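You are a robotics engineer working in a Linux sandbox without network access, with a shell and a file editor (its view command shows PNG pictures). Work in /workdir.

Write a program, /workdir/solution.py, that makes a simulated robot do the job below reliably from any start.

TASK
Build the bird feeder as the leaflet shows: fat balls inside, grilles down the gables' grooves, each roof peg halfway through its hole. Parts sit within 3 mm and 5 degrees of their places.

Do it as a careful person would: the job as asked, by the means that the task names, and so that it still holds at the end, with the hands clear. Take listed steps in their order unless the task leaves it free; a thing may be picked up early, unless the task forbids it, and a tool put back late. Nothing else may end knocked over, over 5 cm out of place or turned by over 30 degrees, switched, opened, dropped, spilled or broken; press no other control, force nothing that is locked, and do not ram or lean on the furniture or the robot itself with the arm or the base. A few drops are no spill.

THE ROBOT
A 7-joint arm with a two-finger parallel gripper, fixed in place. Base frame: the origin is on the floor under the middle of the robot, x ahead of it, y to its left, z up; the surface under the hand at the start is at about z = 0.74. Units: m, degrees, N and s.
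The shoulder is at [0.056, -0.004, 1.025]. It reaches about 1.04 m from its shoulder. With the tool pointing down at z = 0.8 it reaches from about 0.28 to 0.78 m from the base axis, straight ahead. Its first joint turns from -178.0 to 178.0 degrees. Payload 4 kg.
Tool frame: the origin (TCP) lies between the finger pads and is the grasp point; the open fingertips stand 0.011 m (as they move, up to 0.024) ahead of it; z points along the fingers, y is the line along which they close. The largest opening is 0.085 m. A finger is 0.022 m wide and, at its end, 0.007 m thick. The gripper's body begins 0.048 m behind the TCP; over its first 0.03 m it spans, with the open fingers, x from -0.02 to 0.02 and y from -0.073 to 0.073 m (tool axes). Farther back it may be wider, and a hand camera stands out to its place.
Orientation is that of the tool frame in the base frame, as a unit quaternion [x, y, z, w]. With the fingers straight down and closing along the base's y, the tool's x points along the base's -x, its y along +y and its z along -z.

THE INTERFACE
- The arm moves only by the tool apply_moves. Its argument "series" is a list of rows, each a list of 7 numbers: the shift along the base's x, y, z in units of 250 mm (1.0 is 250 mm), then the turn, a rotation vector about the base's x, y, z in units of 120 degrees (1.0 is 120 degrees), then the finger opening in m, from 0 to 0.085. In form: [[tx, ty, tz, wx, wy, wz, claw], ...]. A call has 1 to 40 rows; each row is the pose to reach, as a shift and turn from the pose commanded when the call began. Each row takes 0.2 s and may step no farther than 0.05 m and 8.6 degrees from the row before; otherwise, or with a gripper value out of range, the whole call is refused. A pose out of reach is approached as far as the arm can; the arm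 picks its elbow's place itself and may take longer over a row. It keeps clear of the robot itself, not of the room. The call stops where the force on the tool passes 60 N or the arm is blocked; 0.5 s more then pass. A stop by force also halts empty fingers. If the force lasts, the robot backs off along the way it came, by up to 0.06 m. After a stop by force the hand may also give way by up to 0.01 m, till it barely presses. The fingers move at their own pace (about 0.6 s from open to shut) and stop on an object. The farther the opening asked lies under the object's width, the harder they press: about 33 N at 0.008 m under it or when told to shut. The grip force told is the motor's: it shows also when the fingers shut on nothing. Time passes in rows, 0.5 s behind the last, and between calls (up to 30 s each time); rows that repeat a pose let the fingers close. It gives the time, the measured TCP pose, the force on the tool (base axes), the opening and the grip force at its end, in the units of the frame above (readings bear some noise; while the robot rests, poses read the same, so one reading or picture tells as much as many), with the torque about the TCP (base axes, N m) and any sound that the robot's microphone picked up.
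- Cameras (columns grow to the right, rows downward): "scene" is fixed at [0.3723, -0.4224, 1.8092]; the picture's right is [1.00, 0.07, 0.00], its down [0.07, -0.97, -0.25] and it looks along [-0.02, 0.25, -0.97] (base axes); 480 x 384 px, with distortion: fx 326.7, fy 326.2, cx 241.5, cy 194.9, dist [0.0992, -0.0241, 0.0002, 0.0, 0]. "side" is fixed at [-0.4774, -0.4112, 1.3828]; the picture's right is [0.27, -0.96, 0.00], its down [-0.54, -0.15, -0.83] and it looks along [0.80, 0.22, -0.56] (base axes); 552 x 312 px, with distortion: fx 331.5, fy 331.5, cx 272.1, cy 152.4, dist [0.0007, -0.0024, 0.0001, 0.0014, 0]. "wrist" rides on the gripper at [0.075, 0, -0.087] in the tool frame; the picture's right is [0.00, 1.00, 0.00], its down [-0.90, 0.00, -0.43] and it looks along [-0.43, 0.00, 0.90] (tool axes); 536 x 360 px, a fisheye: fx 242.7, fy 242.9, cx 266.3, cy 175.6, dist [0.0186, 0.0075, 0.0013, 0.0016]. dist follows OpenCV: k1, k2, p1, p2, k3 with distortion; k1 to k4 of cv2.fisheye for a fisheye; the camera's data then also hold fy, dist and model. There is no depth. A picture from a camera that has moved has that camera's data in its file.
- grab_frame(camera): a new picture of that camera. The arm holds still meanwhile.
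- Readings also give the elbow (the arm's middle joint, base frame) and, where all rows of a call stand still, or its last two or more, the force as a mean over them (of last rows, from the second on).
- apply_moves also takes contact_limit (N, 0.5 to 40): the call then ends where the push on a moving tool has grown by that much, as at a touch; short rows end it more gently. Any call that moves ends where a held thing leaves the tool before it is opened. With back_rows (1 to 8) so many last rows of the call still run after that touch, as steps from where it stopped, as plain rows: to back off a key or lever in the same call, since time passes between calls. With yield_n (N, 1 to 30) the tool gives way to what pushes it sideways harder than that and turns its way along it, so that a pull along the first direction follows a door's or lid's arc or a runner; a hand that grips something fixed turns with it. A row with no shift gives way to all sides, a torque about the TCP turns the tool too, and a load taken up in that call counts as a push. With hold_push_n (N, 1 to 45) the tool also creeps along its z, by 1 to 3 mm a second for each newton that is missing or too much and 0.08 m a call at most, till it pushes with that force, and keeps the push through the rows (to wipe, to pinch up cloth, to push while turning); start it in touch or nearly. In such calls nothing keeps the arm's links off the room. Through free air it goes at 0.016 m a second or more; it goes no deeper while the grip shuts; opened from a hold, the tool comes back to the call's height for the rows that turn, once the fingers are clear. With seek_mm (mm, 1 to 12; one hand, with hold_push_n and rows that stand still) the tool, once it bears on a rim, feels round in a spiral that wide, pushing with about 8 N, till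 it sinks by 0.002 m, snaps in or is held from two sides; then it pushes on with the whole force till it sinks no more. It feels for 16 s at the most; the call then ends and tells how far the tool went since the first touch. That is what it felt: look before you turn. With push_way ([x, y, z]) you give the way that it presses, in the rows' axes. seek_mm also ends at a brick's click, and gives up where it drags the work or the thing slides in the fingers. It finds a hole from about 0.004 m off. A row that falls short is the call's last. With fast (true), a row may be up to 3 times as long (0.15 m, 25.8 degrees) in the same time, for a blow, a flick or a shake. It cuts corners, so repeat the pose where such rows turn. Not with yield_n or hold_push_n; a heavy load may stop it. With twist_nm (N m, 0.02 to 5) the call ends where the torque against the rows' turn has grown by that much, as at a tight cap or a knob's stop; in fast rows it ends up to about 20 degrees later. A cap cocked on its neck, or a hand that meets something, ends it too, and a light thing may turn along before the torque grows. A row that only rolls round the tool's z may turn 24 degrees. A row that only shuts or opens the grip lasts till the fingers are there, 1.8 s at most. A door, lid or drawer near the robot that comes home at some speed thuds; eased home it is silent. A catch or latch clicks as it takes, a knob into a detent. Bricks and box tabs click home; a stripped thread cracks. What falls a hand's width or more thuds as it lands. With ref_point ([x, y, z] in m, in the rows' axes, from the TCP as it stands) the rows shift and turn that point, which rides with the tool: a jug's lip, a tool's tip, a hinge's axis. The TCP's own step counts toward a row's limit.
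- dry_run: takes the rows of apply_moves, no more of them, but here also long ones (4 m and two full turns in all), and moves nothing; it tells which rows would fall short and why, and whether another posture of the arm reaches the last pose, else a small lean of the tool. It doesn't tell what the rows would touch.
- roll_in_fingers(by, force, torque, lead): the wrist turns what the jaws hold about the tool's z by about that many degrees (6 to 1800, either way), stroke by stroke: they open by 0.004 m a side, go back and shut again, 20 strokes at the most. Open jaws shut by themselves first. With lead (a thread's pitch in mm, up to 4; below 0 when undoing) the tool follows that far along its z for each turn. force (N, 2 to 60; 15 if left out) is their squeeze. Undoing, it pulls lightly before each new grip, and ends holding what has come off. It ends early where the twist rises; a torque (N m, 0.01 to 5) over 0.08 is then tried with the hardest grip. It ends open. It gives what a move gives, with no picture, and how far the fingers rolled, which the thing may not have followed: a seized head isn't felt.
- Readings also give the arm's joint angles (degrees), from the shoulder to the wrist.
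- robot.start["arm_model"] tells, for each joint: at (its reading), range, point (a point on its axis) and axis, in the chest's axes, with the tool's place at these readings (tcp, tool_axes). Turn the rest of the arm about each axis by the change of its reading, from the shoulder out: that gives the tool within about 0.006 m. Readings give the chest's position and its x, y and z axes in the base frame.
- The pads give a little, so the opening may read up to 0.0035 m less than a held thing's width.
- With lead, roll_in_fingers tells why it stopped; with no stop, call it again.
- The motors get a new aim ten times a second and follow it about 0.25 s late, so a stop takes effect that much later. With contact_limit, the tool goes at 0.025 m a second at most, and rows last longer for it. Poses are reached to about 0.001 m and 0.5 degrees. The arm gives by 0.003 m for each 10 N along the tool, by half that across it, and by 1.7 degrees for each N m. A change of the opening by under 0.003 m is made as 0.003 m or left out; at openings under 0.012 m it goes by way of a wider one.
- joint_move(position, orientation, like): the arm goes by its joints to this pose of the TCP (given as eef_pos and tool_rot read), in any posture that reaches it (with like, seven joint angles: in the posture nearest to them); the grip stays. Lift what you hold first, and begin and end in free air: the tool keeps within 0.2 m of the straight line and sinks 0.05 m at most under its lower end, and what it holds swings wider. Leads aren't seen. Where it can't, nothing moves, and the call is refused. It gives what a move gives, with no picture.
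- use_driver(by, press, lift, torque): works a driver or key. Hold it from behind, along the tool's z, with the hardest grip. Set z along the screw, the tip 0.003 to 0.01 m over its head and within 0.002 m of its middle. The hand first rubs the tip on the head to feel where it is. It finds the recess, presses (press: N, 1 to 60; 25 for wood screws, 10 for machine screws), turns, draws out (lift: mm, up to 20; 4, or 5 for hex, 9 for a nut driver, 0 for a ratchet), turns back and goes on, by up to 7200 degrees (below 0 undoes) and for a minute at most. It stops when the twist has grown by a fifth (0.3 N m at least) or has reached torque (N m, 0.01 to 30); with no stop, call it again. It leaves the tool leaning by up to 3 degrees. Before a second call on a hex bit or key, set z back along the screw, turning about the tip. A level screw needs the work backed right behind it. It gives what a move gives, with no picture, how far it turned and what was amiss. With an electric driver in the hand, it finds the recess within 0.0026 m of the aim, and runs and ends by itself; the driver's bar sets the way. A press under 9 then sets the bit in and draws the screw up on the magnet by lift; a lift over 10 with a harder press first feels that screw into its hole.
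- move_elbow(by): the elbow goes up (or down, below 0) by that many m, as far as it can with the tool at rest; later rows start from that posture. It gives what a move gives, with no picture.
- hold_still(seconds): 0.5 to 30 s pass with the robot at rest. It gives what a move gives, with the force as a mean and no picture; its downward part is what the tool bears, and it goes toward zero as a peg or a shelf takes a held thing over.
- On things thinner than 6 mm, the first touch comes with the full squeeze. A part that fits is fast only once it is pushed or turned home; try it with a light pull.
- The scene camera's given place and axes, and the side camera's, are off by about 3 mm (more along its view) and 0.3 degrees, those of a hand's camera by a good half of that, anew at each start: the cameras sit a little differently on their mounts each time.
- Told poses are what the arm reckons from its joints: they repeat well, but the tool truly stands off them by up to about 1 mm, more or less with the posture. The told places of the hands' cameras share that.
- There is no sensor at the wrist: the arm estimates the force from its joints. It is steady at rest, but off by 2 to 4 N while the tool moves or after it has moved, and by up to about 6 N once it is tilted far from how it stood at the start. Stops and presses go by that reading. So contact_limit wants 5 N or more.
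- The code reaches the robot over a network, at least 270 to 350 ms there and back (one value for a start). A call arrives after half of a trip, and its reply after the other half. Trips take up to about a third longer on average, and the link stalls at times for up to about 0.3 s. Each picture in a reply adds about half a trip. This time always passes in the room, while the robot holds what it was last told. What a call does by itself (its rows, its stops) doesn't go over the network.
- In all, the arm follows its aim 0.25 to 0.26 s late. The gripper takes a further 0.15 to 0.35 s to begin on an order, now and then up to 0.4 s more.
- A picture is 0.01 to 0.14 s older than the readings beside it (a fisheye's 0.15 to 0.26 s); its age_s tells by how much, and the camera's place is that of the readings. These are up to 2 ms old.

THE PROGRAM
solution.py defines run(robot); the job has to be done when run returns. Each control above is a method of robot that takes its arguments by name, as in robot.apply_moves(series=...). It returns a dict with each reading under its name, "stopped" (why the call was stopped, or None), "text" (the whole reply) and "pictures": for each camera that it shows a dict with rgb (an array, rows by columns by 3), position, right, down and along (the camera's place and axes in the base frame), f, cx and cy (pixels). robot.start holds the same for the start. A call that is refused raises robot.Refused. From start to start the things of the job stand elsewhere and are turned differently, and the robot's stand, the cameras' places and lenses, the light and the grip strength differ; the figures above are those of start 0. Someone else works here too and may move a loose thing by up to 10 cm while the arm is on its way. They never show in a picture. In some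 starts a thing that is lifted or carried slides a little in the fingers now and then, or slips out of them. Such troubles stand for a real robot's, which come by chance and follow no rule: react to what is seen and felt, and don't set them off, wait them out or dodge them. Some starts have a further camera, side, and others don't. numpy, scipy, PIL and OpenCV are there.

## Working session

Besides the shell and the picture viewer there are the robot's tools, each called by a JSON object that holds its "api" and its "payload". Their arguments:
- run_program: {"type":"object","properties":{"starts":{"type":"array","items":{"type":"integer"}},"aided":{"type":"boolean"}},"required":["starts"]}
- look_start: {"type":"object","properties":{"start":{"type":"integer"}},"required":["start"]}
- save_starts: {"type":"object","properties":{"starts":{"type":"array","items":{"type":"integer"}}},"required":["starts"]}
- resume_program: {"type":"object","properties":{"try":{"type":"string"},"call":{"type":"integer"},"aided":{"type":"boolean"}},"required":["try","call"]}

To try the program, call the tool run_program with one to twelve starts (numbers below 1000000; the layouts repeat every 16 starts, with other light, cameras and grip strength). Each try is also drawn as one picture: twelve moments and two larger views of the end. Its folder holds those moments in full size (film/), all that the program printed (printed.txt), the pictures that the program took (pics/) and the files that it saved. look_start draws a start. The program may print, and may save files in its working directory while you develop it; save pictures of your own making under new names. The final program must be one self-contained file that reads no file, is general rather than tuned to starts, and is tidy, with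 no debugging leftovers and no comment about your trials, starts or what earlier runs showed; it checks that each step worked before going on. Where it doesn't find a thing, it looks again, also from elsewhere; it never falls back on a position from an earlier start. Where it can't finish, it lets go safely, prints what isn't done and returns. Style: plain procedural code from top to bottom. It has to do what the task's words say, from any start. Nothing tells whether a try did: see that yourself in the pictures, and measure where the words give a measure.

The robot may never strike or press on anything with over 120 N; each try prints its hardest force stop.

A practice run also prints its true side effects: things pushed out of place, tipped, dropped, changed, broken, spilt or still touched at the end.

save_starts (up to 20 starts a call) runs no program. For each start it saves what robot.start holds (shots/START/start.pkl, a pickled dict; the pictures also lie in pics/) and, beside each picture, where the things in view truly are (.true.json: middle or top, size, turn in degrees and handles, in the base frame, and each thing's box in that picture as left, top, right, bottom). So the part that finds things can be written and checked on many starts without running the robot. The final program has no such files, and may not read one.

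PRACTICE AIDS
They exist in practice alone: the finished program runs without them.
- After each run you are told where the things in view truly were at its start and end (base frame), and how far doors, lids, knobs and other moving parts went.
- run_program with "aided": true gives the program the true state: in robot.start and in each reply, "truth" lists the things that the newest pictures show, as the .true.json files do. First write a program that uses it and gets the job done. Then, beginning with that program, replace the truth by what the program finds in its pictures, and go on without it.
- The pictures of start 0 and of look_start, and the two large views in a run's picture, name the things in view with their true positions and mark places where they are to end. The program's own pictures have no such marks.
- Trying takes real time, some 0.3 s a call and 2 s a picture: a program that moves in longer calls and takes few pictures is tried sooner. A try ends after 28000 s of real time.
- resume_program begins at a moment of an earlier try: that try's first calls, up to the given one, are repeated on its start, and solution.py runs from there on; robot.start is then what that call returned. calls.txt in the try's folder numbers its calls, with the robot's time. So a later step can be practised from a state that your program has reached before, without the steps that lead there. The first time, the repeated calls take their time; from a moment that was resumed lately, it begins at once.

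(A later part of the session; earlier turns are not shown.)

```bash
cd /workdir; ls; wc -l src/*.py; cat build.py; cat tail_log.py
```

```text
build.py
cam.py
dev.py
fitdev.py
lg.sh
m1.py
m2.py
m3.py
m4.py
m5.py
mkresume.py
moves.py
pics
runs
shots
slides.py
solution.py
src
start0
sub.py
summ.py
t1.py
t10.py
t2.py
t3.py
t4.py
t5.py
t6.py
t7.py
t8.py
t9.py
t_bench.py
t_col.py
t_cups.py
t_fit.py
t_fit2.py
t_search.py
t_survey.py
t_zoom.py
tail_data.py
tail_exp1.py
tail_log.py
tail_resume.py
tr.py
v
vs.py
x1.py
x2.py
x3.py
x4.py
xlib.py
  144 src/a_geometry.py
  150 src/b_models.py
  342 src/c_sight.py
  146 src/d_motion.py
  159 src/e_find.py
  302 src/f_handle.py
   83 src/g_run.py
 1326 total
import sys,glob
s=''.join(open(f).read() for f in sorted(glob.glob('/workdir/src/*.py')))
for t in sys.argv[1:]: s+=open(f'/workdir/tail_{t}.py').read()
open('/workdir/solution.py','w').write(s); compile(s,'s','exec'); print(len(s.splitlines()),'lines')


# ---- development logging
import pickle, time, traceback, os
np.set_printoptions(suppress=True, linewidth=220, precision=2)
def p6(T): return np.r_[T[:3, 3], Rotation.from_matrix(T[:3, :3]).as_rotvec(degrees=True)].round(2)
LOG = Record(n=0, last=None, t0=time.time(), pics=0, clock=0)
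KINDS = {k.name: k for k in (FLOOR, GABLE, BALL, PERCH, PEG, SEED_CUP, NUT_CUP, GRILLE, ROOF)}
TRUE = {'floor': ('feeder floor', 0), 'gable': ('green gable', -62.5), 'fat ball': ('fat ball', 0), 'perch': ('long perch', 0), 'roof peg': ('short roof peg', 0),
        'sunflower seed cup': ('sunflower seed cup', 0), 'peanut cup': ('peanut cup', 0), 'grille': ('wire grille', 0), 'roof': ('red feeder roof', 10)}
def note(*a):
    with open('log.txt', 'a') as f: f.write(f'[{LOG.n}/{LOG.pics}] ' + ' '.join(str(x) for x in a).replace('  ', ' ').replace('  ', ' ').replace('[ ', '[').replace(' ]', ']') + '\n')
def true_of(kind, T):
    name, dz = TRUE[kind.name]
    c = [(inv(S.bench) @ shift(*np.array(t['centre']) * 1000) @ turn(z=t['yaw']) @ shift(z=dz), t.get('tilt', 0)) for t in LOG.last or [] if t['name'] == name]
    return min(c, key=lambda P: norm((P[0] - T)[:3, 3])) if c else (None, None)
def off(kind, T):
    P, t = true_of(kind, T)
    return '' if P is None else f'vs truth {(T - P)[:3, 3].round(1)} yaw {wrap(bearing(T[:3, 0]) - bearing(P[:3, 0])):.0f} tilt {t}'
def true_seat(kind, T):
    P, t = true_of(kind, T); F, _ = true_of(FLOOR, np.eye(4))
    return '' if P is None else f'TRUE {P[:3, 3].round(1)} yaw {bearing(P[:3, 0]):.0f} tilt {t} floor {None if F is None else F[:3, 3].round(1)}'
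def dump(name='log.pkl', **k):
    with open(name, 'ab') as f: pickle.dump(k, f)
def state():
    return dict(bench=S.bench, mount_error=S.mount_error, white=getattr(S, 'white', None), grip=getattr(S, 'grip', None), aim=S.aim, tool=S.tool, opening=S.opening, width=S.width,
                held=next((i for i, p in enumerate(S.parts) if p is S.held), None), parts=[(p.kind.name, p.pose, p.seat) for p in S.parts], racks=S.racks, floor_measured=getattr(S, 'floor_measured', None))
def checkpoint(kind, seat):
    note('=====', kind.name, seat[:3, 3], 'call', LOG.n, 'real', round(time.time() - LOG.t0), 'cpu', round(time.process_time()), 'clock', LOG.clock)
    dump('check.pkl', call=LOG.n, **state())
class Spy:
    def __init__(self, robot): self.robot = robot; self.start = robot.start; self.Refused = robot.Refused
    def __getattr__(self, name):
        def call(**k):
            r = getattr(self.robot, name)(**k); LOG.n += 1; LOG.clock = r.get('clock', LOG.clock)
            if name == 'grab_frame':
                pic = dict(r['pictures'][k['camera']]); pic['rgb'] = cv2.imencode('.png', pic['rgb'])[1]
                LOG.last = r.get('truth'); LOG.pics += 1
                dump(call=LOG.n, pic=pic, truth=r.get('truth'), **state())
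            else:
                extra = [l for l in r['text'].split('\n') if 'sound' in l.lower() or 'heard' in l.lower()]
                if extra or (r.get('stopped') and 'as much as was asked' not in r['stopped']): note('   !!', r.get('stopped'), extra and extra[0][:200], r['ft_force'])
            return r
        return call
real_run = run
def run(robot):
    try: real_run(Spy(robot))
    except Exception:
        note(traceback.format_exc()); print(traceback.format_exc()[-80:])
    note('END real', round(time.time() - LOG.t0), 'cpu', round(time.process_time()), 'clock', LOG.clock)
```

```bash
cd /workdir; cat src/a_geometry.py src/b_models.py
```

```text
"""Builds the bird feeder in the leaflet's order, guided by the wrist camera.

Lengths are in mm, angles in degrees, poses are 4 x 4 matrices. Work is done in the bench frame:
its origin is the middle of the feeder floor's top, x runs along the floor and y toward the leaflet.
"""
from itertools import islice, product
from types import SimpleNamespace as Record

import cv2
import numpy as np
from numpy.linalg import inv, norm
from scipy.spatial import ConvexHull
from scipy.spatial.transform import Rotation

X, Y, Z = np.eye(3)
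TABLE, BOARD = -36.0, -24.0
S = Record()


# ---------------------------------------------------------------- poses and solids

def shift(x=0.0, y=0.0, z=0.0):
    T = np.eye(4)
    T[:3, 3] = x, y, z
    return T


def turn(x=0.0, y=0.0, z=0.0):
    T = np.eye(4)
    T[:3, :3] = cv2.Rodrigues(np.radians([x, y, z]))[0]
    return T


def apply(T, points):
    return np.asarray(points, float) @ T[:3, :3].T + T[:3, 3]


def turn_between(A, B):
    return Rotation.from_matrix(B[:3, :3] @ A[:3, :3].T).as_rotvec(degrees=True)


def nudge(T, step):
    """T shifted by step[:3] and turned about its own origin by the rotation vector step[3:]."""
    moved = turn(*step[3:]) @ T
    moved[:3, 3] = T[:3, 3] + step[:3]
    return moved


def difference(A, B):
    return np.r_[B[:3, 3] - A[:3, 3], turn_between(A, B)]


def bearing(vector):
    return np.degrees(np.arctan2(vector[1], vector[0]))


def wrap(angle):
    return (angle + 180) % 360 - 180


def box(x0, x1, y0, y1, z0, z1):
    return np.array(list(product((x0, x1), (y0, y1), (z0, z1))), float)


def ring(centre, radius, u=X, v=Y, count=24):
    a = np.arange(count)[:, None] * 2 * np.pi / count
    return np.array(centre, float) + radius * (np.cos(a) * u + np.sin(a) * v)


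def sphere(radius, count):
    k = np.arange(count) + 0.5
    z, a = 1 - 2 * k / count, 2.39996 * k
    return radius * np.c_[np.sqrt(1 - z * z) * np.cos(a), np.sqrt(1 - z * z) * np.sin(a), z]


def planes_of(points):
    return np.unique(ConvexHull(points).equations.round(5), axis=0)


def depth_in(planes, points):
    return -(points @ planes[:, :3].T + planes[:, 3]).max(axis=1)


def line(a, b, side, other):
    """Samples along an edge: place, direction and the normals of the two faces that meet there."""
    a, b = np.array(a, float), np.array(b, float)
    length = norm(b - a)
    count = int(max(1, round(0.8 * length ** 0.7)))
    share = (np.arange(count)[:, None] + 1) / (count + 1)
    return np.c_[a + share * (b - a), np.tile(np.r_[(b - a) / length, side, other], (count, 1))]


def mark(corners, normal):
    """The rim of a hole or pocket in a flat face."""
    return np.vstack([line(a, b, normal, normal) for a, b in zip(corners, np.roll(corners, 1, axis=0))])


def rectangle(x0, x1, y0, y1, z):
    return np.array([(x0, y0, z), (x1, y0, z), (x1, y1, z), (x0, y1, z)], float)


def shape(solids, marks=()):
    """A rigid thing made of convex solids, with the edges by which a camera sees it."""
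    planes = [planes_of(points) for points in solids]
    edges = list(marks)
    for k, points in enumerate(solids):
        hull = ConvexHull(points)
        normals = hull.equations[:, :3]
        for face, corner in product(range(len(normals)), range(3)):
            other = hull.neighbors[face, corner]
            if other > face and normals[face] @ normals[other] < 0.9999:
                samples = line(*points[np.delete(hull.simplices[face], corner)], normals[face], normals[other])
                for inside in planes[:k] + planes[k + 1:]:
                    samples = samples[depth_in(inside, samples[:, :3]) < -0.2]
                edges.append(samples)
    points = np.vstack(solids)
    return Record(solids=solids, planes=planes, edges=np.vstack(edges), points=points)


def placed(T, solids):
    return [apply(T, points) for points in solids]


DIRECTIONS = np.vstack([sphere(1, 120), np.eye(3), -np.eye(3)])


def obstacle_set(solids):
    ways = np.vstack([DIRECTIONS] + [planes_of(points)[:, :3] for points in solids if len(points) < 20])
    ways = -np.unique(ways.round(3), axis=0)
    points, starts = np.vstack(solids), np.cumsum([0] + [len(points) for points in solids[:-1]])
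    return Record(points=points, starts=starts, ways=ways, near=np.minimum.reduceat(points @ ways.T, starts))


def clearance(T, solids, obstacles):
    """A lower bound of the distance between solids carried at T and a set of obstacles."""
    points, starts = apply(T, np.vstack(solids)), np.cumsum([0] + [len(points) for points in solids[:-1]])
    axes = T[:3, :3].T
    own = np.vstack([axes, np.cross(axes[:, None], np.eye(3)).reshape(9, 3)])
    own = own[norm(own, axis=1) > 0.05]
    own = np.vstack([own, -own]) / np.tile(norm(own, axis=1), 2)[:, None]
    near = np.hstack([obstacles.near, np.minimum.reduceat(obstacles.points @ own.T, obstacles.starts)])
    far = np.maximum.reduceat(points @ np.vstack([obstacles.ways, own]).T, starts)
    return (near[:, None] - far).max(axis=2).min()


# ---------------------------------------------------------------- the kit and the gripper

def floor_shape():
    solids, marks = [box(-160, 160, -80, 80, -24, 0)], []
    for sx, sy in product((-1, 1), (-1, 1)):
        solids.append(box(86 * sx, 106.6 * sx, 55 * sy, 77 * sy, 0, 24))
    for x in (-88, 88):
        marks.append(mark(rectangle(x - 8.5, x + 8.5, -20.5, 20.5, 0), Z))
    for x, radius in ((-132, 21), (-52, 13), (0, 13), (52, 13), (132, 21)):
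        marks.append(mark(ring((x, 0, 0), radius, count=16), Z))
    return shape(solids, marks)


def gable_shape():
    """Origin between the shoulders, grooves toward +x."""
    body = np.vstack([box(-7.9, 7.9, -44.7, 44.7, 0, 91.9), rectangle(-7.9, 7.9, -12, 12, 109.4)])
    crown = np.vstack([box(-7.9, 7.9, -11.7, 11.7, 109.4, 140), rectangle(-7.9, 7.9, -9.7, 9.7, 142)])
    marks = [mark(ring((8 * s, 0, 125), 5.4, Y, Z, 12), s * X) for s in (-1, 1)]
    marks += [line((8, y, 0), (8, y, 96), X, X) for y in (-34, -28, 28, 34)]
    return shape([body, crown, box(-7.9, 7.9, -19.8, 19.8, -17, 0)], marks)


def grille_shape():
    frame = np.array([(-76, 2, -32), (76, 2, -32), (76, 2, 32), (-76, 2, 32)], float)
    marks = [mark(frame, Y), mark(frame * (1, -1, 1), -Y)]
    for x, side, face in product(np.arange(-4.5, 5) * 13.82, (-1.2, 1.2), (-Y, Y)):
        marks.append(line((x + side, 0, -32), (x + side, 0, 32), face, face)[1::3])
    marks += [line((84 * s, -1, -40), (84 * s, 1, -40), s * X, -Z) for s in (-1, 1)] * 12
    return shape([box(-84, 84, -2, 2, -40, 40)], marks)


def rod_shape(length):
    return shape([np.vstack([ring((x, 0, 0), 5, Y, Z) for x in (-length / 2, length / 2)])])


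def cup_shape():
    return shape([np.vstack([ring((0, 0, z), 20) for z in (-15, 15)])], [mark(ring((0, 0, 15), 17, count=16), Z)])


def roof_shape():
    """Origin in the middle of the ridge's top."""
    shell = np.vstack([rectangle(-112, 112, -21.4, 21.4, 0), box(-112, 112, -72, 72, -38, -30.3)])
    windows = [mark(rectangle(x - 9, x + 9, -13, 13, 0), Z) for x in (-88, 88)]
    return shape([shell, box(-34.5, 34.5, -8.5, 8.5, 0, 17.7)], windows)


def fingertip(opening):
    """How far the fingertips stand ahead of the TCP."""
    return np.sqrt(57.15 ** 2 - (opening / 2 - 5.2) ** 2) - 32.7


def finger_solids(opening):
    half, tip = opening / 2, fingertip(opening)
    knuckle = 63 + 10 * opening / 85
    links = np.vstack([box(-18, 18, half + 3, half + 20, tip - 50, tip - 40),
                       box(-18, 18, 22, knuckle, -97, -55 + opening / 4)])
    finger = [box(-11, 11, half, half + 7, tip - 38, tip), box(-11, 11, half, half + 13.5, tip - 45, tip - 7), links]
    return finger + [points * (1, -1, 1) for points in finger]


PALM = [box(-19, 19, -42, 42, -107, -50), box(-52, -30, -17, 17, -126, -87),
        np.vstack([ring((0, 0, z), 39, count=12) for z in (-107, -240)]),
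        np.vstack([ring((0, 0, z), radius, count=12) for z, radius in ((-240, 50), (-280, 64), (-340, 64), (-375, 35))])]
CAMERA = [np.array([(x, y, z) for x, z in ((77, -115), (99, -105), (88, -82), (64, -93)) for y in (-14, 14)], float),
          np.array([(x, y, z) for x, z in ((30, -115), (30, -131), (77, -115), (70, -100)) for y in (-14, 14)], float),
          box(35, 80, -46, 46, -174, -144)]


def hand_solids(opening):
    return finger_solids(opening) + PALM + CAMERA


def facing(heading, lean=0.0, roll=0.0):
    """Fingers down, the camera looking toward heading; lean swings the fingers that way, roll to the side."""
    return turn(z=heading) @ turn(x=roll, y=-lean) @ turn(y=180)


def grasp(point, width, depth, lean, cost=0.0, heading=180):
    """A tool pose in a part's frame, with the fingertips so deep beyond a point."""
    return Record(tool=shift(*point) @ facing(heading, lean) @ shift(z=depth - fingertip(width)), cost=cost)


def kind_of(name, form, colour, width, **more):
    """What is known of a kind of part.

    Finding: rests, period and levels are how it may lie; slack is how far a first guess may be off; twins are poses
    that look nearly the same. Handling: spins are turns that leave it the same; entry is how far before its seat
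    it first meets its neighbours; rack is what holds it on the board."""
    kind = Record(name=name, shape=form, colour=colour, width=width, hulls=form.solids, rests=[np.eye(4)], period=180,
                  levels=(TABLE, BOARD, 0), twins=[], filling=None, round_about="", spins=[np.eye(4), turn(z=180)],
                  reach=420, rack=[], squeeze=9, gape=16, tip=np.zeros(3),
                  lead_in=None, short=0, sides=((180, 15), (300, 5)), play=(1, 0.7, 1, 0.25, 1.2, 0.3),
                  sliding=(4, 0.5, 4, 0.4, 6, 0.4))
    vars(kind).update(more)
    kind.hull_planes = [planes_of(points) for points in kind.hulls]
    return kind


def rod_kind(name, length, rail, depths, **more):
    hull = np.vstack([ring((x, 0, 0), 5.2, Y, Z, 8) for x in (-length / 2, length / 2)])
    rolls = product((0, 180), (0, -8, 8, -16, 16, -24, 24, -34, 34))
    return kind_of(name, rod_shape(length), "pale", 10, hulls=[hull], round_about="x", levels=(TABLE, BOARD, -14, 0),
                   slack=(4, 2, 2, 0, 1, 3), spins=[turn(x=x) @ turn(z=z) for z, x in rolls],
                   rack=[box(x - 3, x + 3, -15, 15, -15, -2) for x in (-rail, rail)],
                   grasps=[grasp((0, 0, 0), 10, depth, lean, 8 * k) for k, depth in enumerate(depths)
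                           for lean in (0, -12, 12)], **more)


def cup_kind(name, colour, filling):
    hull = np.vstack([ring((0, 0, z), 20.4, count=12) for z in (-15, 15)])
    return kind_of(name, cup_shape(), colour, 40, hulls=[hull], filling=filling, round_about="z", period=1,
                   rests=[np.eye(4), turn(y=35), turn(y=90)], slack=(4, 4, 3, 15, 15, 0),
                   twins=[turn(x=180)] + [turn(*a * way) for a in (45, 95) for way in ring((0, 0, 0), 1, count=6)],
                   spins=[turn(z=z) for z in range(0, 360, 12)], entry=5, short=5,
                   grasps=[grasp((0, 0, z), 40, 10, lean, z) for z in (5, 9) for lean in (0, -25, -38, -52, -60, 25, 40, 56)])


FLOOR = kind_of("floor", floor_shape(), "orange", 0, levels=(BOARD,), slack=(6, 6, 1, 0.1, 0.1, 2))
GABLE = kind_of("gable", gable_shape(), "green", 24, levels=(BOARD,), slack=(6, 8, 2, 1, 1, 6), spins=[np.eye(4)],
                rack=[box(-30, 30, -36, 36, -18, 0)], entry=17, tip=-17 * Z, sides=((180, 15), (360, 0)),
                grasps=[grasp((0, 0, 128), 24, 13, lean, 0, heading) for heading in (0, 180)
                        for lean in (0, -15, 15, 24, 32, 40)])
BALL = kind_of("fat ball", shape([sphere(24.7, 150)]), "pale", 49, hulls=[sphere(25.6, 40)], round_about="xyz",
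               period=1, levels=(TABLE, BOARD, -19, 0), slack=(3, 3, 3, 0, 0, 0), reach=560, squeeze=5, entry=38,
               play=(1, 0.7, 1, 0, 0, 0), sliding=(4, 0.5, 4, 0, 0, 0),
               spins=[turn(z=z) @ turn(x=x, y=y)
                      for z, x, y in product(range(0, 360, 15), (0, -12, 12, -24, 24), (0, -12, 12, -24, 24, -36, 36))],
               grasps=[grasp((0, 0, 0), 49, 10, 0)])
PERCH = rod_kind("perch", 200, 70, (7, 3.5), entry=12,
                 lead_in=Record(corner=(100, 0, -5), tilt=3, margin=2.0, push=0.9, depth=7))
PEG = rod_kind("roof peg", 56, 18, (4.5, 3.2), entry=15, short=21, tip=28 * X, sides=((200, 15), (290, 5)),
               play=(0.7, 0.5, 0.15, 0.1, 0.2, 0.3), sliding=(3, 0.5, 0.15, 0.1, 0.2, 0.3))
SEED_CUP = cup_kind("sunflower seed cup", "red", "dark")
NUT_CUP = cup_kind("peanut cup", "yellow", "nutty")
GRILLE = kind_of("grille", grille_shape(), "grey", 4, levels=(BOARD,), slack=(14, 4, 1, 1, 1, 2), entry=110, tip=-40 * Z,
                 rack=[box(x - 13, x + 13, -12, 12, -40, -14) for x in (-78, 78)],
                 twins=[shift(-13.8), shift(13.8)] + [shift(z=13) @ turn(y=y) for y in (-10, 10)],
                 sides=((180, 15), (270, 25)), sliding=(0.7, 0.5, 0.7, 0.4, 9, 0.4),
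                 lead_in=Record(corner=(84, 0, -40), tilt=8, margin=1.6, push=1.0, depth=20),
                 grasps=[grasp((28, 0, 36), 4, 14, lean) for lean in (0, 10)])
ROOF = kind_of("roof", roof_shape(), "red", 17, levels=(BOARD,), slack=(8, 8, 2, 2, 2, 5), entry=33,
               grasps=[grasp((0, 0, 9), 17, 7 - abs(lean) / 5, lean) for lean in (0, -12, 12)])

LEAFLET = [(GABLE, shift(-88)), (GABLE, shift(88) @ turn(z=180)),
           (BALL, shift(0, 0, 21)), (BALL, shift(-52, 0, 21)), (BALL, shift(52, 0, 21)),
           (PERCH, shift(0, 66, 17)), (PERCH, shift(0, -66, 17)),
           (SEED_CUP, shift(-132, 0, 5)), (NUT_CUP, shift(132, 0, 5)),
           (GRILLE, shift(0, 31, 40)), (GRILLE, shift(0, -31, 40)),
           (ROOF, shift(0, 0, 118)), (PEG, shift(-88, 0, 125)), (PEG, shift(88, 0, 125) @ turn(z=180))]
```

```bash
cd /workdir; cat src/c_sight.py
```

```text
# ---------------------------------------------------------------- pictures

MOUNT = shift(75, 0, -87.35) @ turn(y=-25.5) @ turn(z=90)


def make_view(picture, opening):
    base = shift(*1000 * np.array(picture["position"]))
    base[:3, :3] = Rotation.from_matrix(np.c_[picture["right"], picture["down"], picture["along"]]).as_matrix()
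    rgb = cv2.GaussianBlur(picture["rgb"].astype(np.float32), (0, 0), 0.7)
    return Record(base=base, lens=picture, rgb=rgb, opening=opening, on_wrist=picture["model"] == "fisheye", maps={})


def camera_of(view):
    return inv(S.bench) @ view.base @ (S.mount_error if view.on_wrist else np.eye(4))


def tool_of(view):
    return inv(S.bench) @ view.base @ inv(MOUNT)


def project(view, points):
    """Pixels of points, and which of them lie in the picture."""
    x, y, z = apply(inv(camera_of(view)), points).T
    lens, k = view.lens, view.lens["dist"]
    radius = np.hypot(x, y) + 1e-9
    angle = np.minimum(np.arctan2(radius, z), 1.4)
    if view.on_wrist:
        scale = angle * np.polyval([k[3], k[2], k[1], k[0], 1], angle ** 2) / radius
    else:
        scale = np.tan(angle) * np.polyval([k[4], k[1], k[0], 1], np.tan(angle) ** 2) / radius
    pixels = np.c_[lens["f"] * x * scale + lens["cx"], lens["fy"] * y * scale + lens["cy"]]
    height, width = view.rgb.shape[:2]
    inside = (pixels > 3).all(axis=1) & (pixels < (width - 4, height - 4)).all(axis=1)
    return pixels, inside & (angle < (1.03 if view.on_wrist else 0.8))


def sample(image, pixels):
    pixels = pixels.astype(np.float32)
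    return cv2.remap(image, pixels[..., 0], pixels[..., 1], cv2.INTER_LINEAR)


def moved_planes(T, planes):
    return [p @ inv(T) for p in planes]


def hand_planes(view):
    if not view.on_wrist:
        return []
    if "hand" not in view.maps:
        view.maps["hand"] = [planes_of(points) for points in finger_solids(view.opening) + PALM[:1]]
    return moved_planes(tool_of(view), view.maps["hand"])


def hidden(points, eye, blockers, grow):
    """Which points a convex blocker, grown by so many mm, hides from the eye."""
    if not blockers or not len(points):
        return np.zeros(len(points), bool)
    planes, starts = np.vstack(blockers), np.cumsum([0] + [len(p) for p in blockers[:-1]])
    rate = (points - eye) @ planes[:, :3].T + 1e-9
    crossing = (grow - planes[:, :3] @ eye - planes[:, 3]) / rate
    enter = np.maximum.reduceat(np.where(rate < 0, crossing, 0), starts, axis=1)
    leave = np.minimum.reduceat(np.where(rate > 0, crossing, 1), starts, axis=1)
    return (np.maximum(enter, 0) < np.minimum(leave, 1)).any(axis=1)


def ramp(value, low, high):
    return np.clip((value - low) / (high - low), 0, 1)


def colour_map(view, colour):
    """How well each pixel fits a colour, from 0 to 1, with the board's grey as white."""
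    if colour not in view.maps:
        red, green, blue = np.log(cv2.GaussianBlur(view.rgb, (0, 0), 0.6) / S.white + 0.03).transpose(2, 0, 1)
        warm, sallow = red - green, 2 * green - red - blue
        view.maps[colour] = {
            "green": lambda: ramp(warm - 0.1 * ramp(green, -1.0, -1.6), -0.08, -0.22),
            "red": lambda: ramp(sallow, -0.25, -0.55),
            "yellow": lambda: ramp(sallow, 0.22, 0.55) * ramp(warm, -0.08, 0.0),
            "nutty": lambda: ramp(warm, 0.25, 0.38) * ramp(abs(sallow), 0.4, 0.22),
            "dark": lambda: ramp(green, -0.5, -0.9) * ramp(abs(sallow), 0.6, 0.35),
            "orange": lambda: ramp(warm, 0.2, 0.32) * ramp(abs(sallow), 0.35, 0.22),
            "pale": lambda: (ramp(sallow, 0.03, 0.09) * ramp(sallow, 0.45, 0.3) * ramp(warm, 0.02, 0.08)
                             * ramp(warm, 0.38, 0.28) * ramp(green, -1.6, -1.1)),
            "grey": lambda: ramp(np.hypot(warm, green - blue), 0.35, 0.15),
            "mesh": lambda: cv2.GaussianBlur(ramp(abs(green - cv2.GaussianBlur(green, (0, 0), 2.5)), 0.01, 0.06)
                                             * cv2.erode(colour_map(view, "grey"), np.ones((5, 5))), (0, 0), 1.5),
        }[colour]().astype(np.float32)
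    return view.maps[colour]


def visible_edges(kind, T, view, others):
    """Edge samples that a view shows of a part at T, in the part's frame, and which are on its outline."""
    eye = camera_of(view)[:3, 3]
    own_eye, edges = apply(inv(T), eye), kind.shape.edges
    sight = (own_eye - edges[:, :3]) / norm(own_eye - edges[:, :3], axis=1)[:, None]
    one, two = (sight * edges[:, 6:9]).sum(axis=1), (sight * edges[:, 9:12]).sum(axis=1)
    bend = (edges[:, 6:9] * edges[:, 9:12]).sum(axis=1)
    outline = one * two < 0
    crease = (np.minimum(one, two) > 0.08) & ((bend < 0.87) | (bend > 0.99999))
    keep = (outline | crease) & (abs((sight * edges[:, 3:6]).sum(axis=1)) < 0.995)
    edges, outline = edges[keep], outline[keep]
    points = apply(T, edges[:, :3])
    keep = project(view, points)[1] & ~hidden(edges[:, :3], own_eye, kind.shape.planes, -0.3)
    keep &= ~hidden(points, eye, hand_planes(view), 0.8) & ~hidden(points, eye, others, -0.5)
    return edges[keep], outline[keep]


def match_edges(kind, T, view, edges, outline, width):
    """For each sample: its place, its pixels per mm across the edge, the offset seen and the trust in it."""
    points, R = apply(T, edges[:, :3]), T[:3, :3]
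    pixels = project(view, points)[0]
    slopes = np.stack([project(view, points + 0.1 * axis)[0] - pixels for axis in np.eye(3)], axis=2) / 0.1
    along = np.einsum("nij,nj->ni", slopes, edges[:, 3:6] @ R.T)
    along /= norm(along, axis=1)[:, None] + 1e-9
    across = np.c_[along[:, 1], -along[:, 0]]
    gain = np.einsum("nij,ni->nj", slopes, across)
    outward = np.where((gain * ((edges[:, 6:9] + edges[:, 9:12]) @ R.T)).sum(axis=1) < 0, -1, 1)[:, None]
    across, gain = across * outward, gain * outward
    steps = np.arange(-2 * width - 3, 2 * width + 3.1, 0.5)
    strip = pixels[:, None] + steps[None, :, None] * across[:, None]
    profile = sum(sample(view.rgb, strip + k * along[:, None]) for k in (-1.5, 0, 1.5)) / 3
    tint = sample(colour_map(view, kind.colour), strip)
    deeper = sample(colour_map(view, kind.colour), strip[:, :-8] - 2 * across[:, None])
    contrast = norm(profile[:, 2:] - profile[:, :-2], axis=2)[:, 2:-2] / S.white.mean()
    before, here, after = contrast[:, :-2], contrast[:, 1:-1], contrast[:, 2:]
    peak = (here > before) & (here >= after)
    offset = steps[4:-4] + peak * 0.25 * (before - after) / np.minimum(before - 2 * here + after, -1e-9)
    inner, outer = np.maximum(tint[:, :-8], deeper), tint[:, 8:]
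    fitting = np.where(outline[:, None] & (kind.colour != "grey"), inner * (1 - 0.6 * outer), np.maximum(inner, outer))
    trust = peak * here ** 2 / (here ** 2 + 0.04 ** 2) * (0.1 + 0.9 * fitting) * np.exp(-(offset / width) ** 2 / 4)
    best = (trust * np.sqrt(here) * np.exp(-(offset / width) ** 2 / 4)).argmax(axis=1)
    index = np.arange(len(best))
    return points, gain, offset[index, best], trust[index, best]


def fit(kind, T, views, spread, frame=None, others=(), widths=(5, 3.5, 2.5, 1.7, 1.2, 0.9, 0.9)):
    """Moves a part's pose until its edges lie on those in the views.

    spread is how far it may be off along and about the axes of frame. Gives the pose and the share of edges seen."""
    frame = shift(*T[:3, 3]) if frame is None else frame
    total, support, shown = np.zeros(6), 0.0, []
    for step, width in enumerate(widths):
        if step % 3 == 0:
            shown = [(view, *visible_edges(kind, T, view, list(others))) for view in views]
        matches = [match_edges(kind, T, *entry, width) for entry in shown if len(entry[1])]
        if sum(len(m[0]) for m in matches) < 6:
            return T, 0.0
        points, gain, offset, trust = (np.concatenate(column) for column in zip(*matches))
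        gain = gain @ frame[:3, :3]
        rows = np.c_[gain, np.radians(np.cross(apply(inv(frame), points), gain))]
        weight = trust * min(1.0, 100 / len(trust)) / max(1.0, width / 2) ** 2
        stiffness = 1 / np.square(spread)
        change = np.linalg.solve((rows.T * weight) @ rows + np.diag(stiffness),
                                 (rows.T * weight) @ offset - stiffness * total)
        total += change
        T = frame @ shift(*change[:3]) @ turn(*change[3:]) @ inv(frame) @ T
        support = trust.sum() / (len(trust) + 5)
    return T, support


def calibrate(kind, T, views):
    """Fits the floor's pose and the wrist camera's true seat together; each view may be a little off by itself."""
    total, stiffness = np.zeros(12), 1 / np.square([9, 9, 9, 0.1, 0.1, 3, 1.5, 1.5, 2, 0.2, 0.2, 0.2])
    scatter = np.diag(1 / np.square([0.3, 0.3, 0.3, 0.06, 0.06, 0.06]))
    for width in (4, 3, 2, 1.5, 1, 1, 0.8, 0.8):
        normal, pull = np.diag(stiffness), -stiffness * total
        for view in views:
            edges, outline = visible_edges(kind, T, view, [])
            if len(edges) < 30:
                continue
            points, gain, offset, trust = match_edges(kind, T, view, edges, outline, width)
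            camera = camera_of(view)
            turned = gain @ camera[:3, :3]
            rows = np.c_[gain, np.radians(np.cross(points - T[:3, 3], gain)),
                         -turned, -np.radians(np.cross(apply(inv(camera), points), turned))]
            square, side = (rows.T * trust) @ rows, (rows.T * trust) @ offset
            slack = square[:, 6:] @ inv(square[6:, 6:] + scatter)
            normal, pull = normal + square - slack @ square[6:], pull + side - slack @ side[6:]
        change = np.linalg.solve(normal, pull)
        total += change
        T = nudge(T, change[:6])
        S.mount_error = S.mount_error @ shift(*change[6:9]) @ turn(*change[9:])
    return T


def without(view, image, solids):
    """A copy of an image with the solids' pixels set to 0."""
    image = image.copy()
    for points in solids:
        pixels, inside = project(view, (points[:, None] + points[::1 + len(points) // 16]).reshape(-1, 3) / 2)
        if inside.any():
            cv2.fillConvexPoly(image, cv2.convexHull(pixels.round().astype(np.int32)), 0)
    return image


def clear_of_hand(view):
    """1 where a picture shows the room, 0 where it shows the gripper."""
    if "clear" not in view.maps:
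        hand = placed(tool_of(view), finger_solids(view.opening) + PALM[:1]) if view.on_wrist else []
        view.maps["clear"] = without(view, np.ones(view.rgb.shape[:2], np.float32), hand)
    return view.maps["clear"]


def from_above(views, images, xs, ys, z):
    """The mean of the views' images over a level grid, and how many views see each cell."""
    gx, gy = np.meshgrid(xs, ys)
    total, count = 0.0, 0.0
    for view, image in zip(views, images):
        pixels, inside = project(view, np.c_[gx.ravel(), gy.ravel(), np.full(gx.size, z)])
        pixels = pixels.reshape(*gx.shape, 2)
        weight = inside.reshape(gx.shape) * sample(clear_of_hand(view), pixels)
        total, count = total + weight * sample(image, pixels), count + weight
    return (total / (count + 1e-6)).astype(np.float32), count


def floor_guesses(views):
    """Likely poses of the wooden floor on its grey board, seen in the base frame, the best first."""
    xs, ys = np.arange(-300, 1100, 5.0), np.arange(-900, 900, 5.0)
    u, v = np.meshgrid(np.arange(-300, 301, 5), np.arange(-300, 301, 5))
    tones = [np.log((view.rgb[..., 1] + 8) / (view.rgb[..., 2] + 8)) for view in views]
    tone, count = from_above(views, [np.clip(t - np.median(t), -0.4, 0.4) for t in tones], xs, ys, -8)
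    guesses = []
    for yaw in range(0, 180, 3):
        x, y = apply(turn(z=-yaw), np.c_[u.ravel(), v.ravel(), np.zeros(u.size)]).T[:2].reshape(2, *u.shape)
        wood = (abs(x) < 156) & (abs(y) < 76)
        rim = (abs(x) < 200) & (abs(y) < 120) & ((abs(x) > 168) | (abs(y) > 88))
        score = cv2.filter2D(tone, -1, (wood / wood.sum() - rim / rim.sum()).astype(np.float32)) * (count > 0.5)
        row, column = np.unravel_index(score.argmax(), score.shape)
        away = bearing((xs[column], ys[row])) - 90
        guesses.append((score.max(), shift(xs[column], ys[row]) @ turn(z=away + wrap(2 * (yaw - away)) / 2)))
    return [T for _, T in sorted(guesses, key=lambda guess: -guess[0])]


def board_white(view, floor):
    """The board's colour, read along the floor's near side."""
    points = [(x, y, BOARD) for x in range(-190, 150, 6) for y in range(-125, -94, 6)]
    pixels, inside = project(view, apply(floor, points))
    inside &= sample(clear_of_hand(view), pixels[None])[0] > 0.5
    return np.median(sample(view.rgb, pixels[None])[0][inside], axis=0) if inside.sum() > 40 else None


def probes(kind, R):
    """Points just inside and just beside the outline that a part turned by R shows from above, with their weights."""
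    corners = apply(R, kind.shape.points)
    low, high = corners.min(axis=0), corners.max(axis=0)
    points = np.random.default_rng(0).uniform(low - (12, 12, 0), high + (12, 12, 0), (30000, 3))
    depth = np.max([depth_in(planes, points) for planes in moved_planes(R, kind.shape.planes)], axis=0)
    outline = ConvexHull(corners[:, :2]).equations
    beyond = (points[:, :2] @ outline[:, :2].T + outline[:, 2]).max(axis=1)
    inside = points[(depth > 1) & (beyond > -12)][:60]
    beside = points[(beyond > 4) & (depth > -12) & (points[:, 2] > low[2] + min(0.5 * (high[2] - low[2]), 70) - 20)][:60]
    weights = np.r_[np.full(len(inside), 1 / len(inside)), np.full(len(beside), -0.8 / len(beside))]
    return np.vstack([inside, beside]), weights


def likely_places(kind, views, known):
    """Resting poses at which the views show the part's colour inside it and not around it, the best first."""
    cell, pad = 4, 38
    xs, ys = np.arange(-440.0, kind.reach, cell), np.arange(-290.0, 150, cell)
    colour = "mesh" if kind.colour == "grey" else kind.colour
    images = [without(view, colour_map(view, colour), known) for view in views]
    layers, poses = {}, []
    best, choice = np.zeros((len(ys), len(xs)), np.float32), np.zeros((len(ys), len(xs)), int)
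    for rest in kind.rests:
        points, weights = probes(kind, rest)
        lowest, reach = apply(rest, kind.shape.points)[:, 2].min(), norm(points[:, :2], axis=1).max()
        for yaw, level in product(np.arange(0, kind.period if rest[2, 2] > 0.9 else 360, max(3, 360 / reach)), kind.levels):
            poses.append(shift(z=level - lowest) @ turn(z=yaw) @ rest)
            score = np.zeros_like(best)
            cells = np.round(apply(poses[-1] @ inv(rest), points) / cell).astype(int)
            for (i, j, k), weight in zip(cells, weights.astype(np.float32)):
                if k not in layers:
                    mean, count = from_above(views, images, xs, ys, k * cell)
                    layers[k] = np.pad(mean * count / (count + 0.5), pad + 2)
                score += weight * layers[k][pad + 2 + j:, pad + 2 + i:][:len(ys), :len(xs)]
            choice[score > best] = len(poses) - 1
            best = np.maximum(best, score)
    places = []
    while len(places) < 7 and best.max() > 0.08:
        row, column = np.unravel_index(best.argmax(), best.shape)
        places.append((best.max(), shift(xs[column], ys[row]) @ poses[choice[row, column]]))
        cv2.circle(best, (int(column), int(row)), 6, 0, -1)
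    return places


def clutter(views, points):
    """How far all views show outlines at some points, from 0 to 1: a sign that an unknown thing stands there."""
    seen = []
    for view in views:
        if "busy" not in view.maps:
            tone = cv2.GaussianBlur(np.log(view.rgb + 10), (0, 0), 1.0)
            slope = norm(np.dstack([cv2.Sobel(tone, -1, 1, 0), cv2.Sobel(tone, -1, 0, 1)]), axis=2) / 8
            view.maps["busy"] = cv2.GaussianBlur(cv2.dilate(ramp(slope, 0.06, 0.16), np.ones((9, 9))), (0, 0), 4)
        seen.append(sample(view.maps["busy"], project(view, points)[0][None])[0])
    return np.min(seen, axis=0).mean()


def cup_agreement(kind, T, views, others):
    """How well the views show a cup's colour on its wall and bottom, and its seeds in its mouth."""
    disc = np.vstack([ring((0, 0, 0), r, count=r) for r in (5, 11)])
    wall = np.vstack([ring((0, 0, z), 20, count=14) for z in (-9, 0, 9)])
    points = apply(T, np.vstack([disc + 12 * Z, disc - 15 * Z, wall]))
    normals = np.vstack([0 * disc + Z, 0 * disc - Z, wall * (0.05, 0.05, 0)]) @ T[:3, :3].T
    mouth, total, weight = np.arange(len(points)) < len(disc), 0.0, 0.1
    for view in views:
        eye, (pixels, inside) = camera_of(view)[:3, 3], project(view, points)
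        square = ramp(((eye - points) * normals).sum(axis=1) / norm(eye - points, axis=1), 0.25, 1)
        square *= inside & ~hidden(points, eye, hand_planes(view) + list(others), 0)
        seen = [sample(colour_map(view, colour), pixels[None])[0] for colour in (kind.filling, kind.colour)]
        total, weight = total + square @ np.where(mouth, *seen), weight + square.sum()
    return total / weight


def grooves_forward(T, views, others):
    """A gable's pose, turned so that +x is the face on which the views show grooves."""
    evidence = 0.0
    for (sign, pose), view in product(((1, T), (-1, T @ turn(z=180))), views):
        edges, outline = visible_edges(GABLE, pose, view, others)
        sight = (inv(pose) @ camera_of(view))[:3, 3] - edges[:, :3]
        grooves = (edges[:, 6] + edges[:, 9] > 1.99) & (edges[:, 2] < 100) & (sight[:, 0] > 0.28 * norm(sight, axis=1))
        if grooves.any():
            evidence += sign * (match_edges(GABLE, pose, view, edges[grooves], outline[grooves], 1.2)[3] - 0.38).sum()
    note('grooves', np.round(evidence, 2))
    return T if evidence > -2 else T @ turn(z=180)


def best_fit(kind, T, views, others, slack, frame=None, tries=8):
    """The best of many fits begun around T. slack is how far it may be off, in the axes of frame or its own."""
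    random, best = np.random.default_rng(1), (T, -1.0)
    for round_ in range(2):
        centre = best[0]
        own = centre if frame is None else frame
        steps = [np.zeros(6)] + list(random.normal(size=(tries - 1, 6)) * slack / (1 + round_))
        starts = [own @ shift(*step[:3]) @ turn(*step[3:]) @ inv(own) @ centre for step in steps]
        for start in starts + [centre @ twin for twin in kind.twins]:
            pose, support = fit(kind, start, views, np.add(slack, 0.02), start if frame is None else frame, others)
            support *= cup_agreement(kind, pose, views, others) if kind.filling else 1
            if support > best[1]:
                best = pose, support
    return best
```

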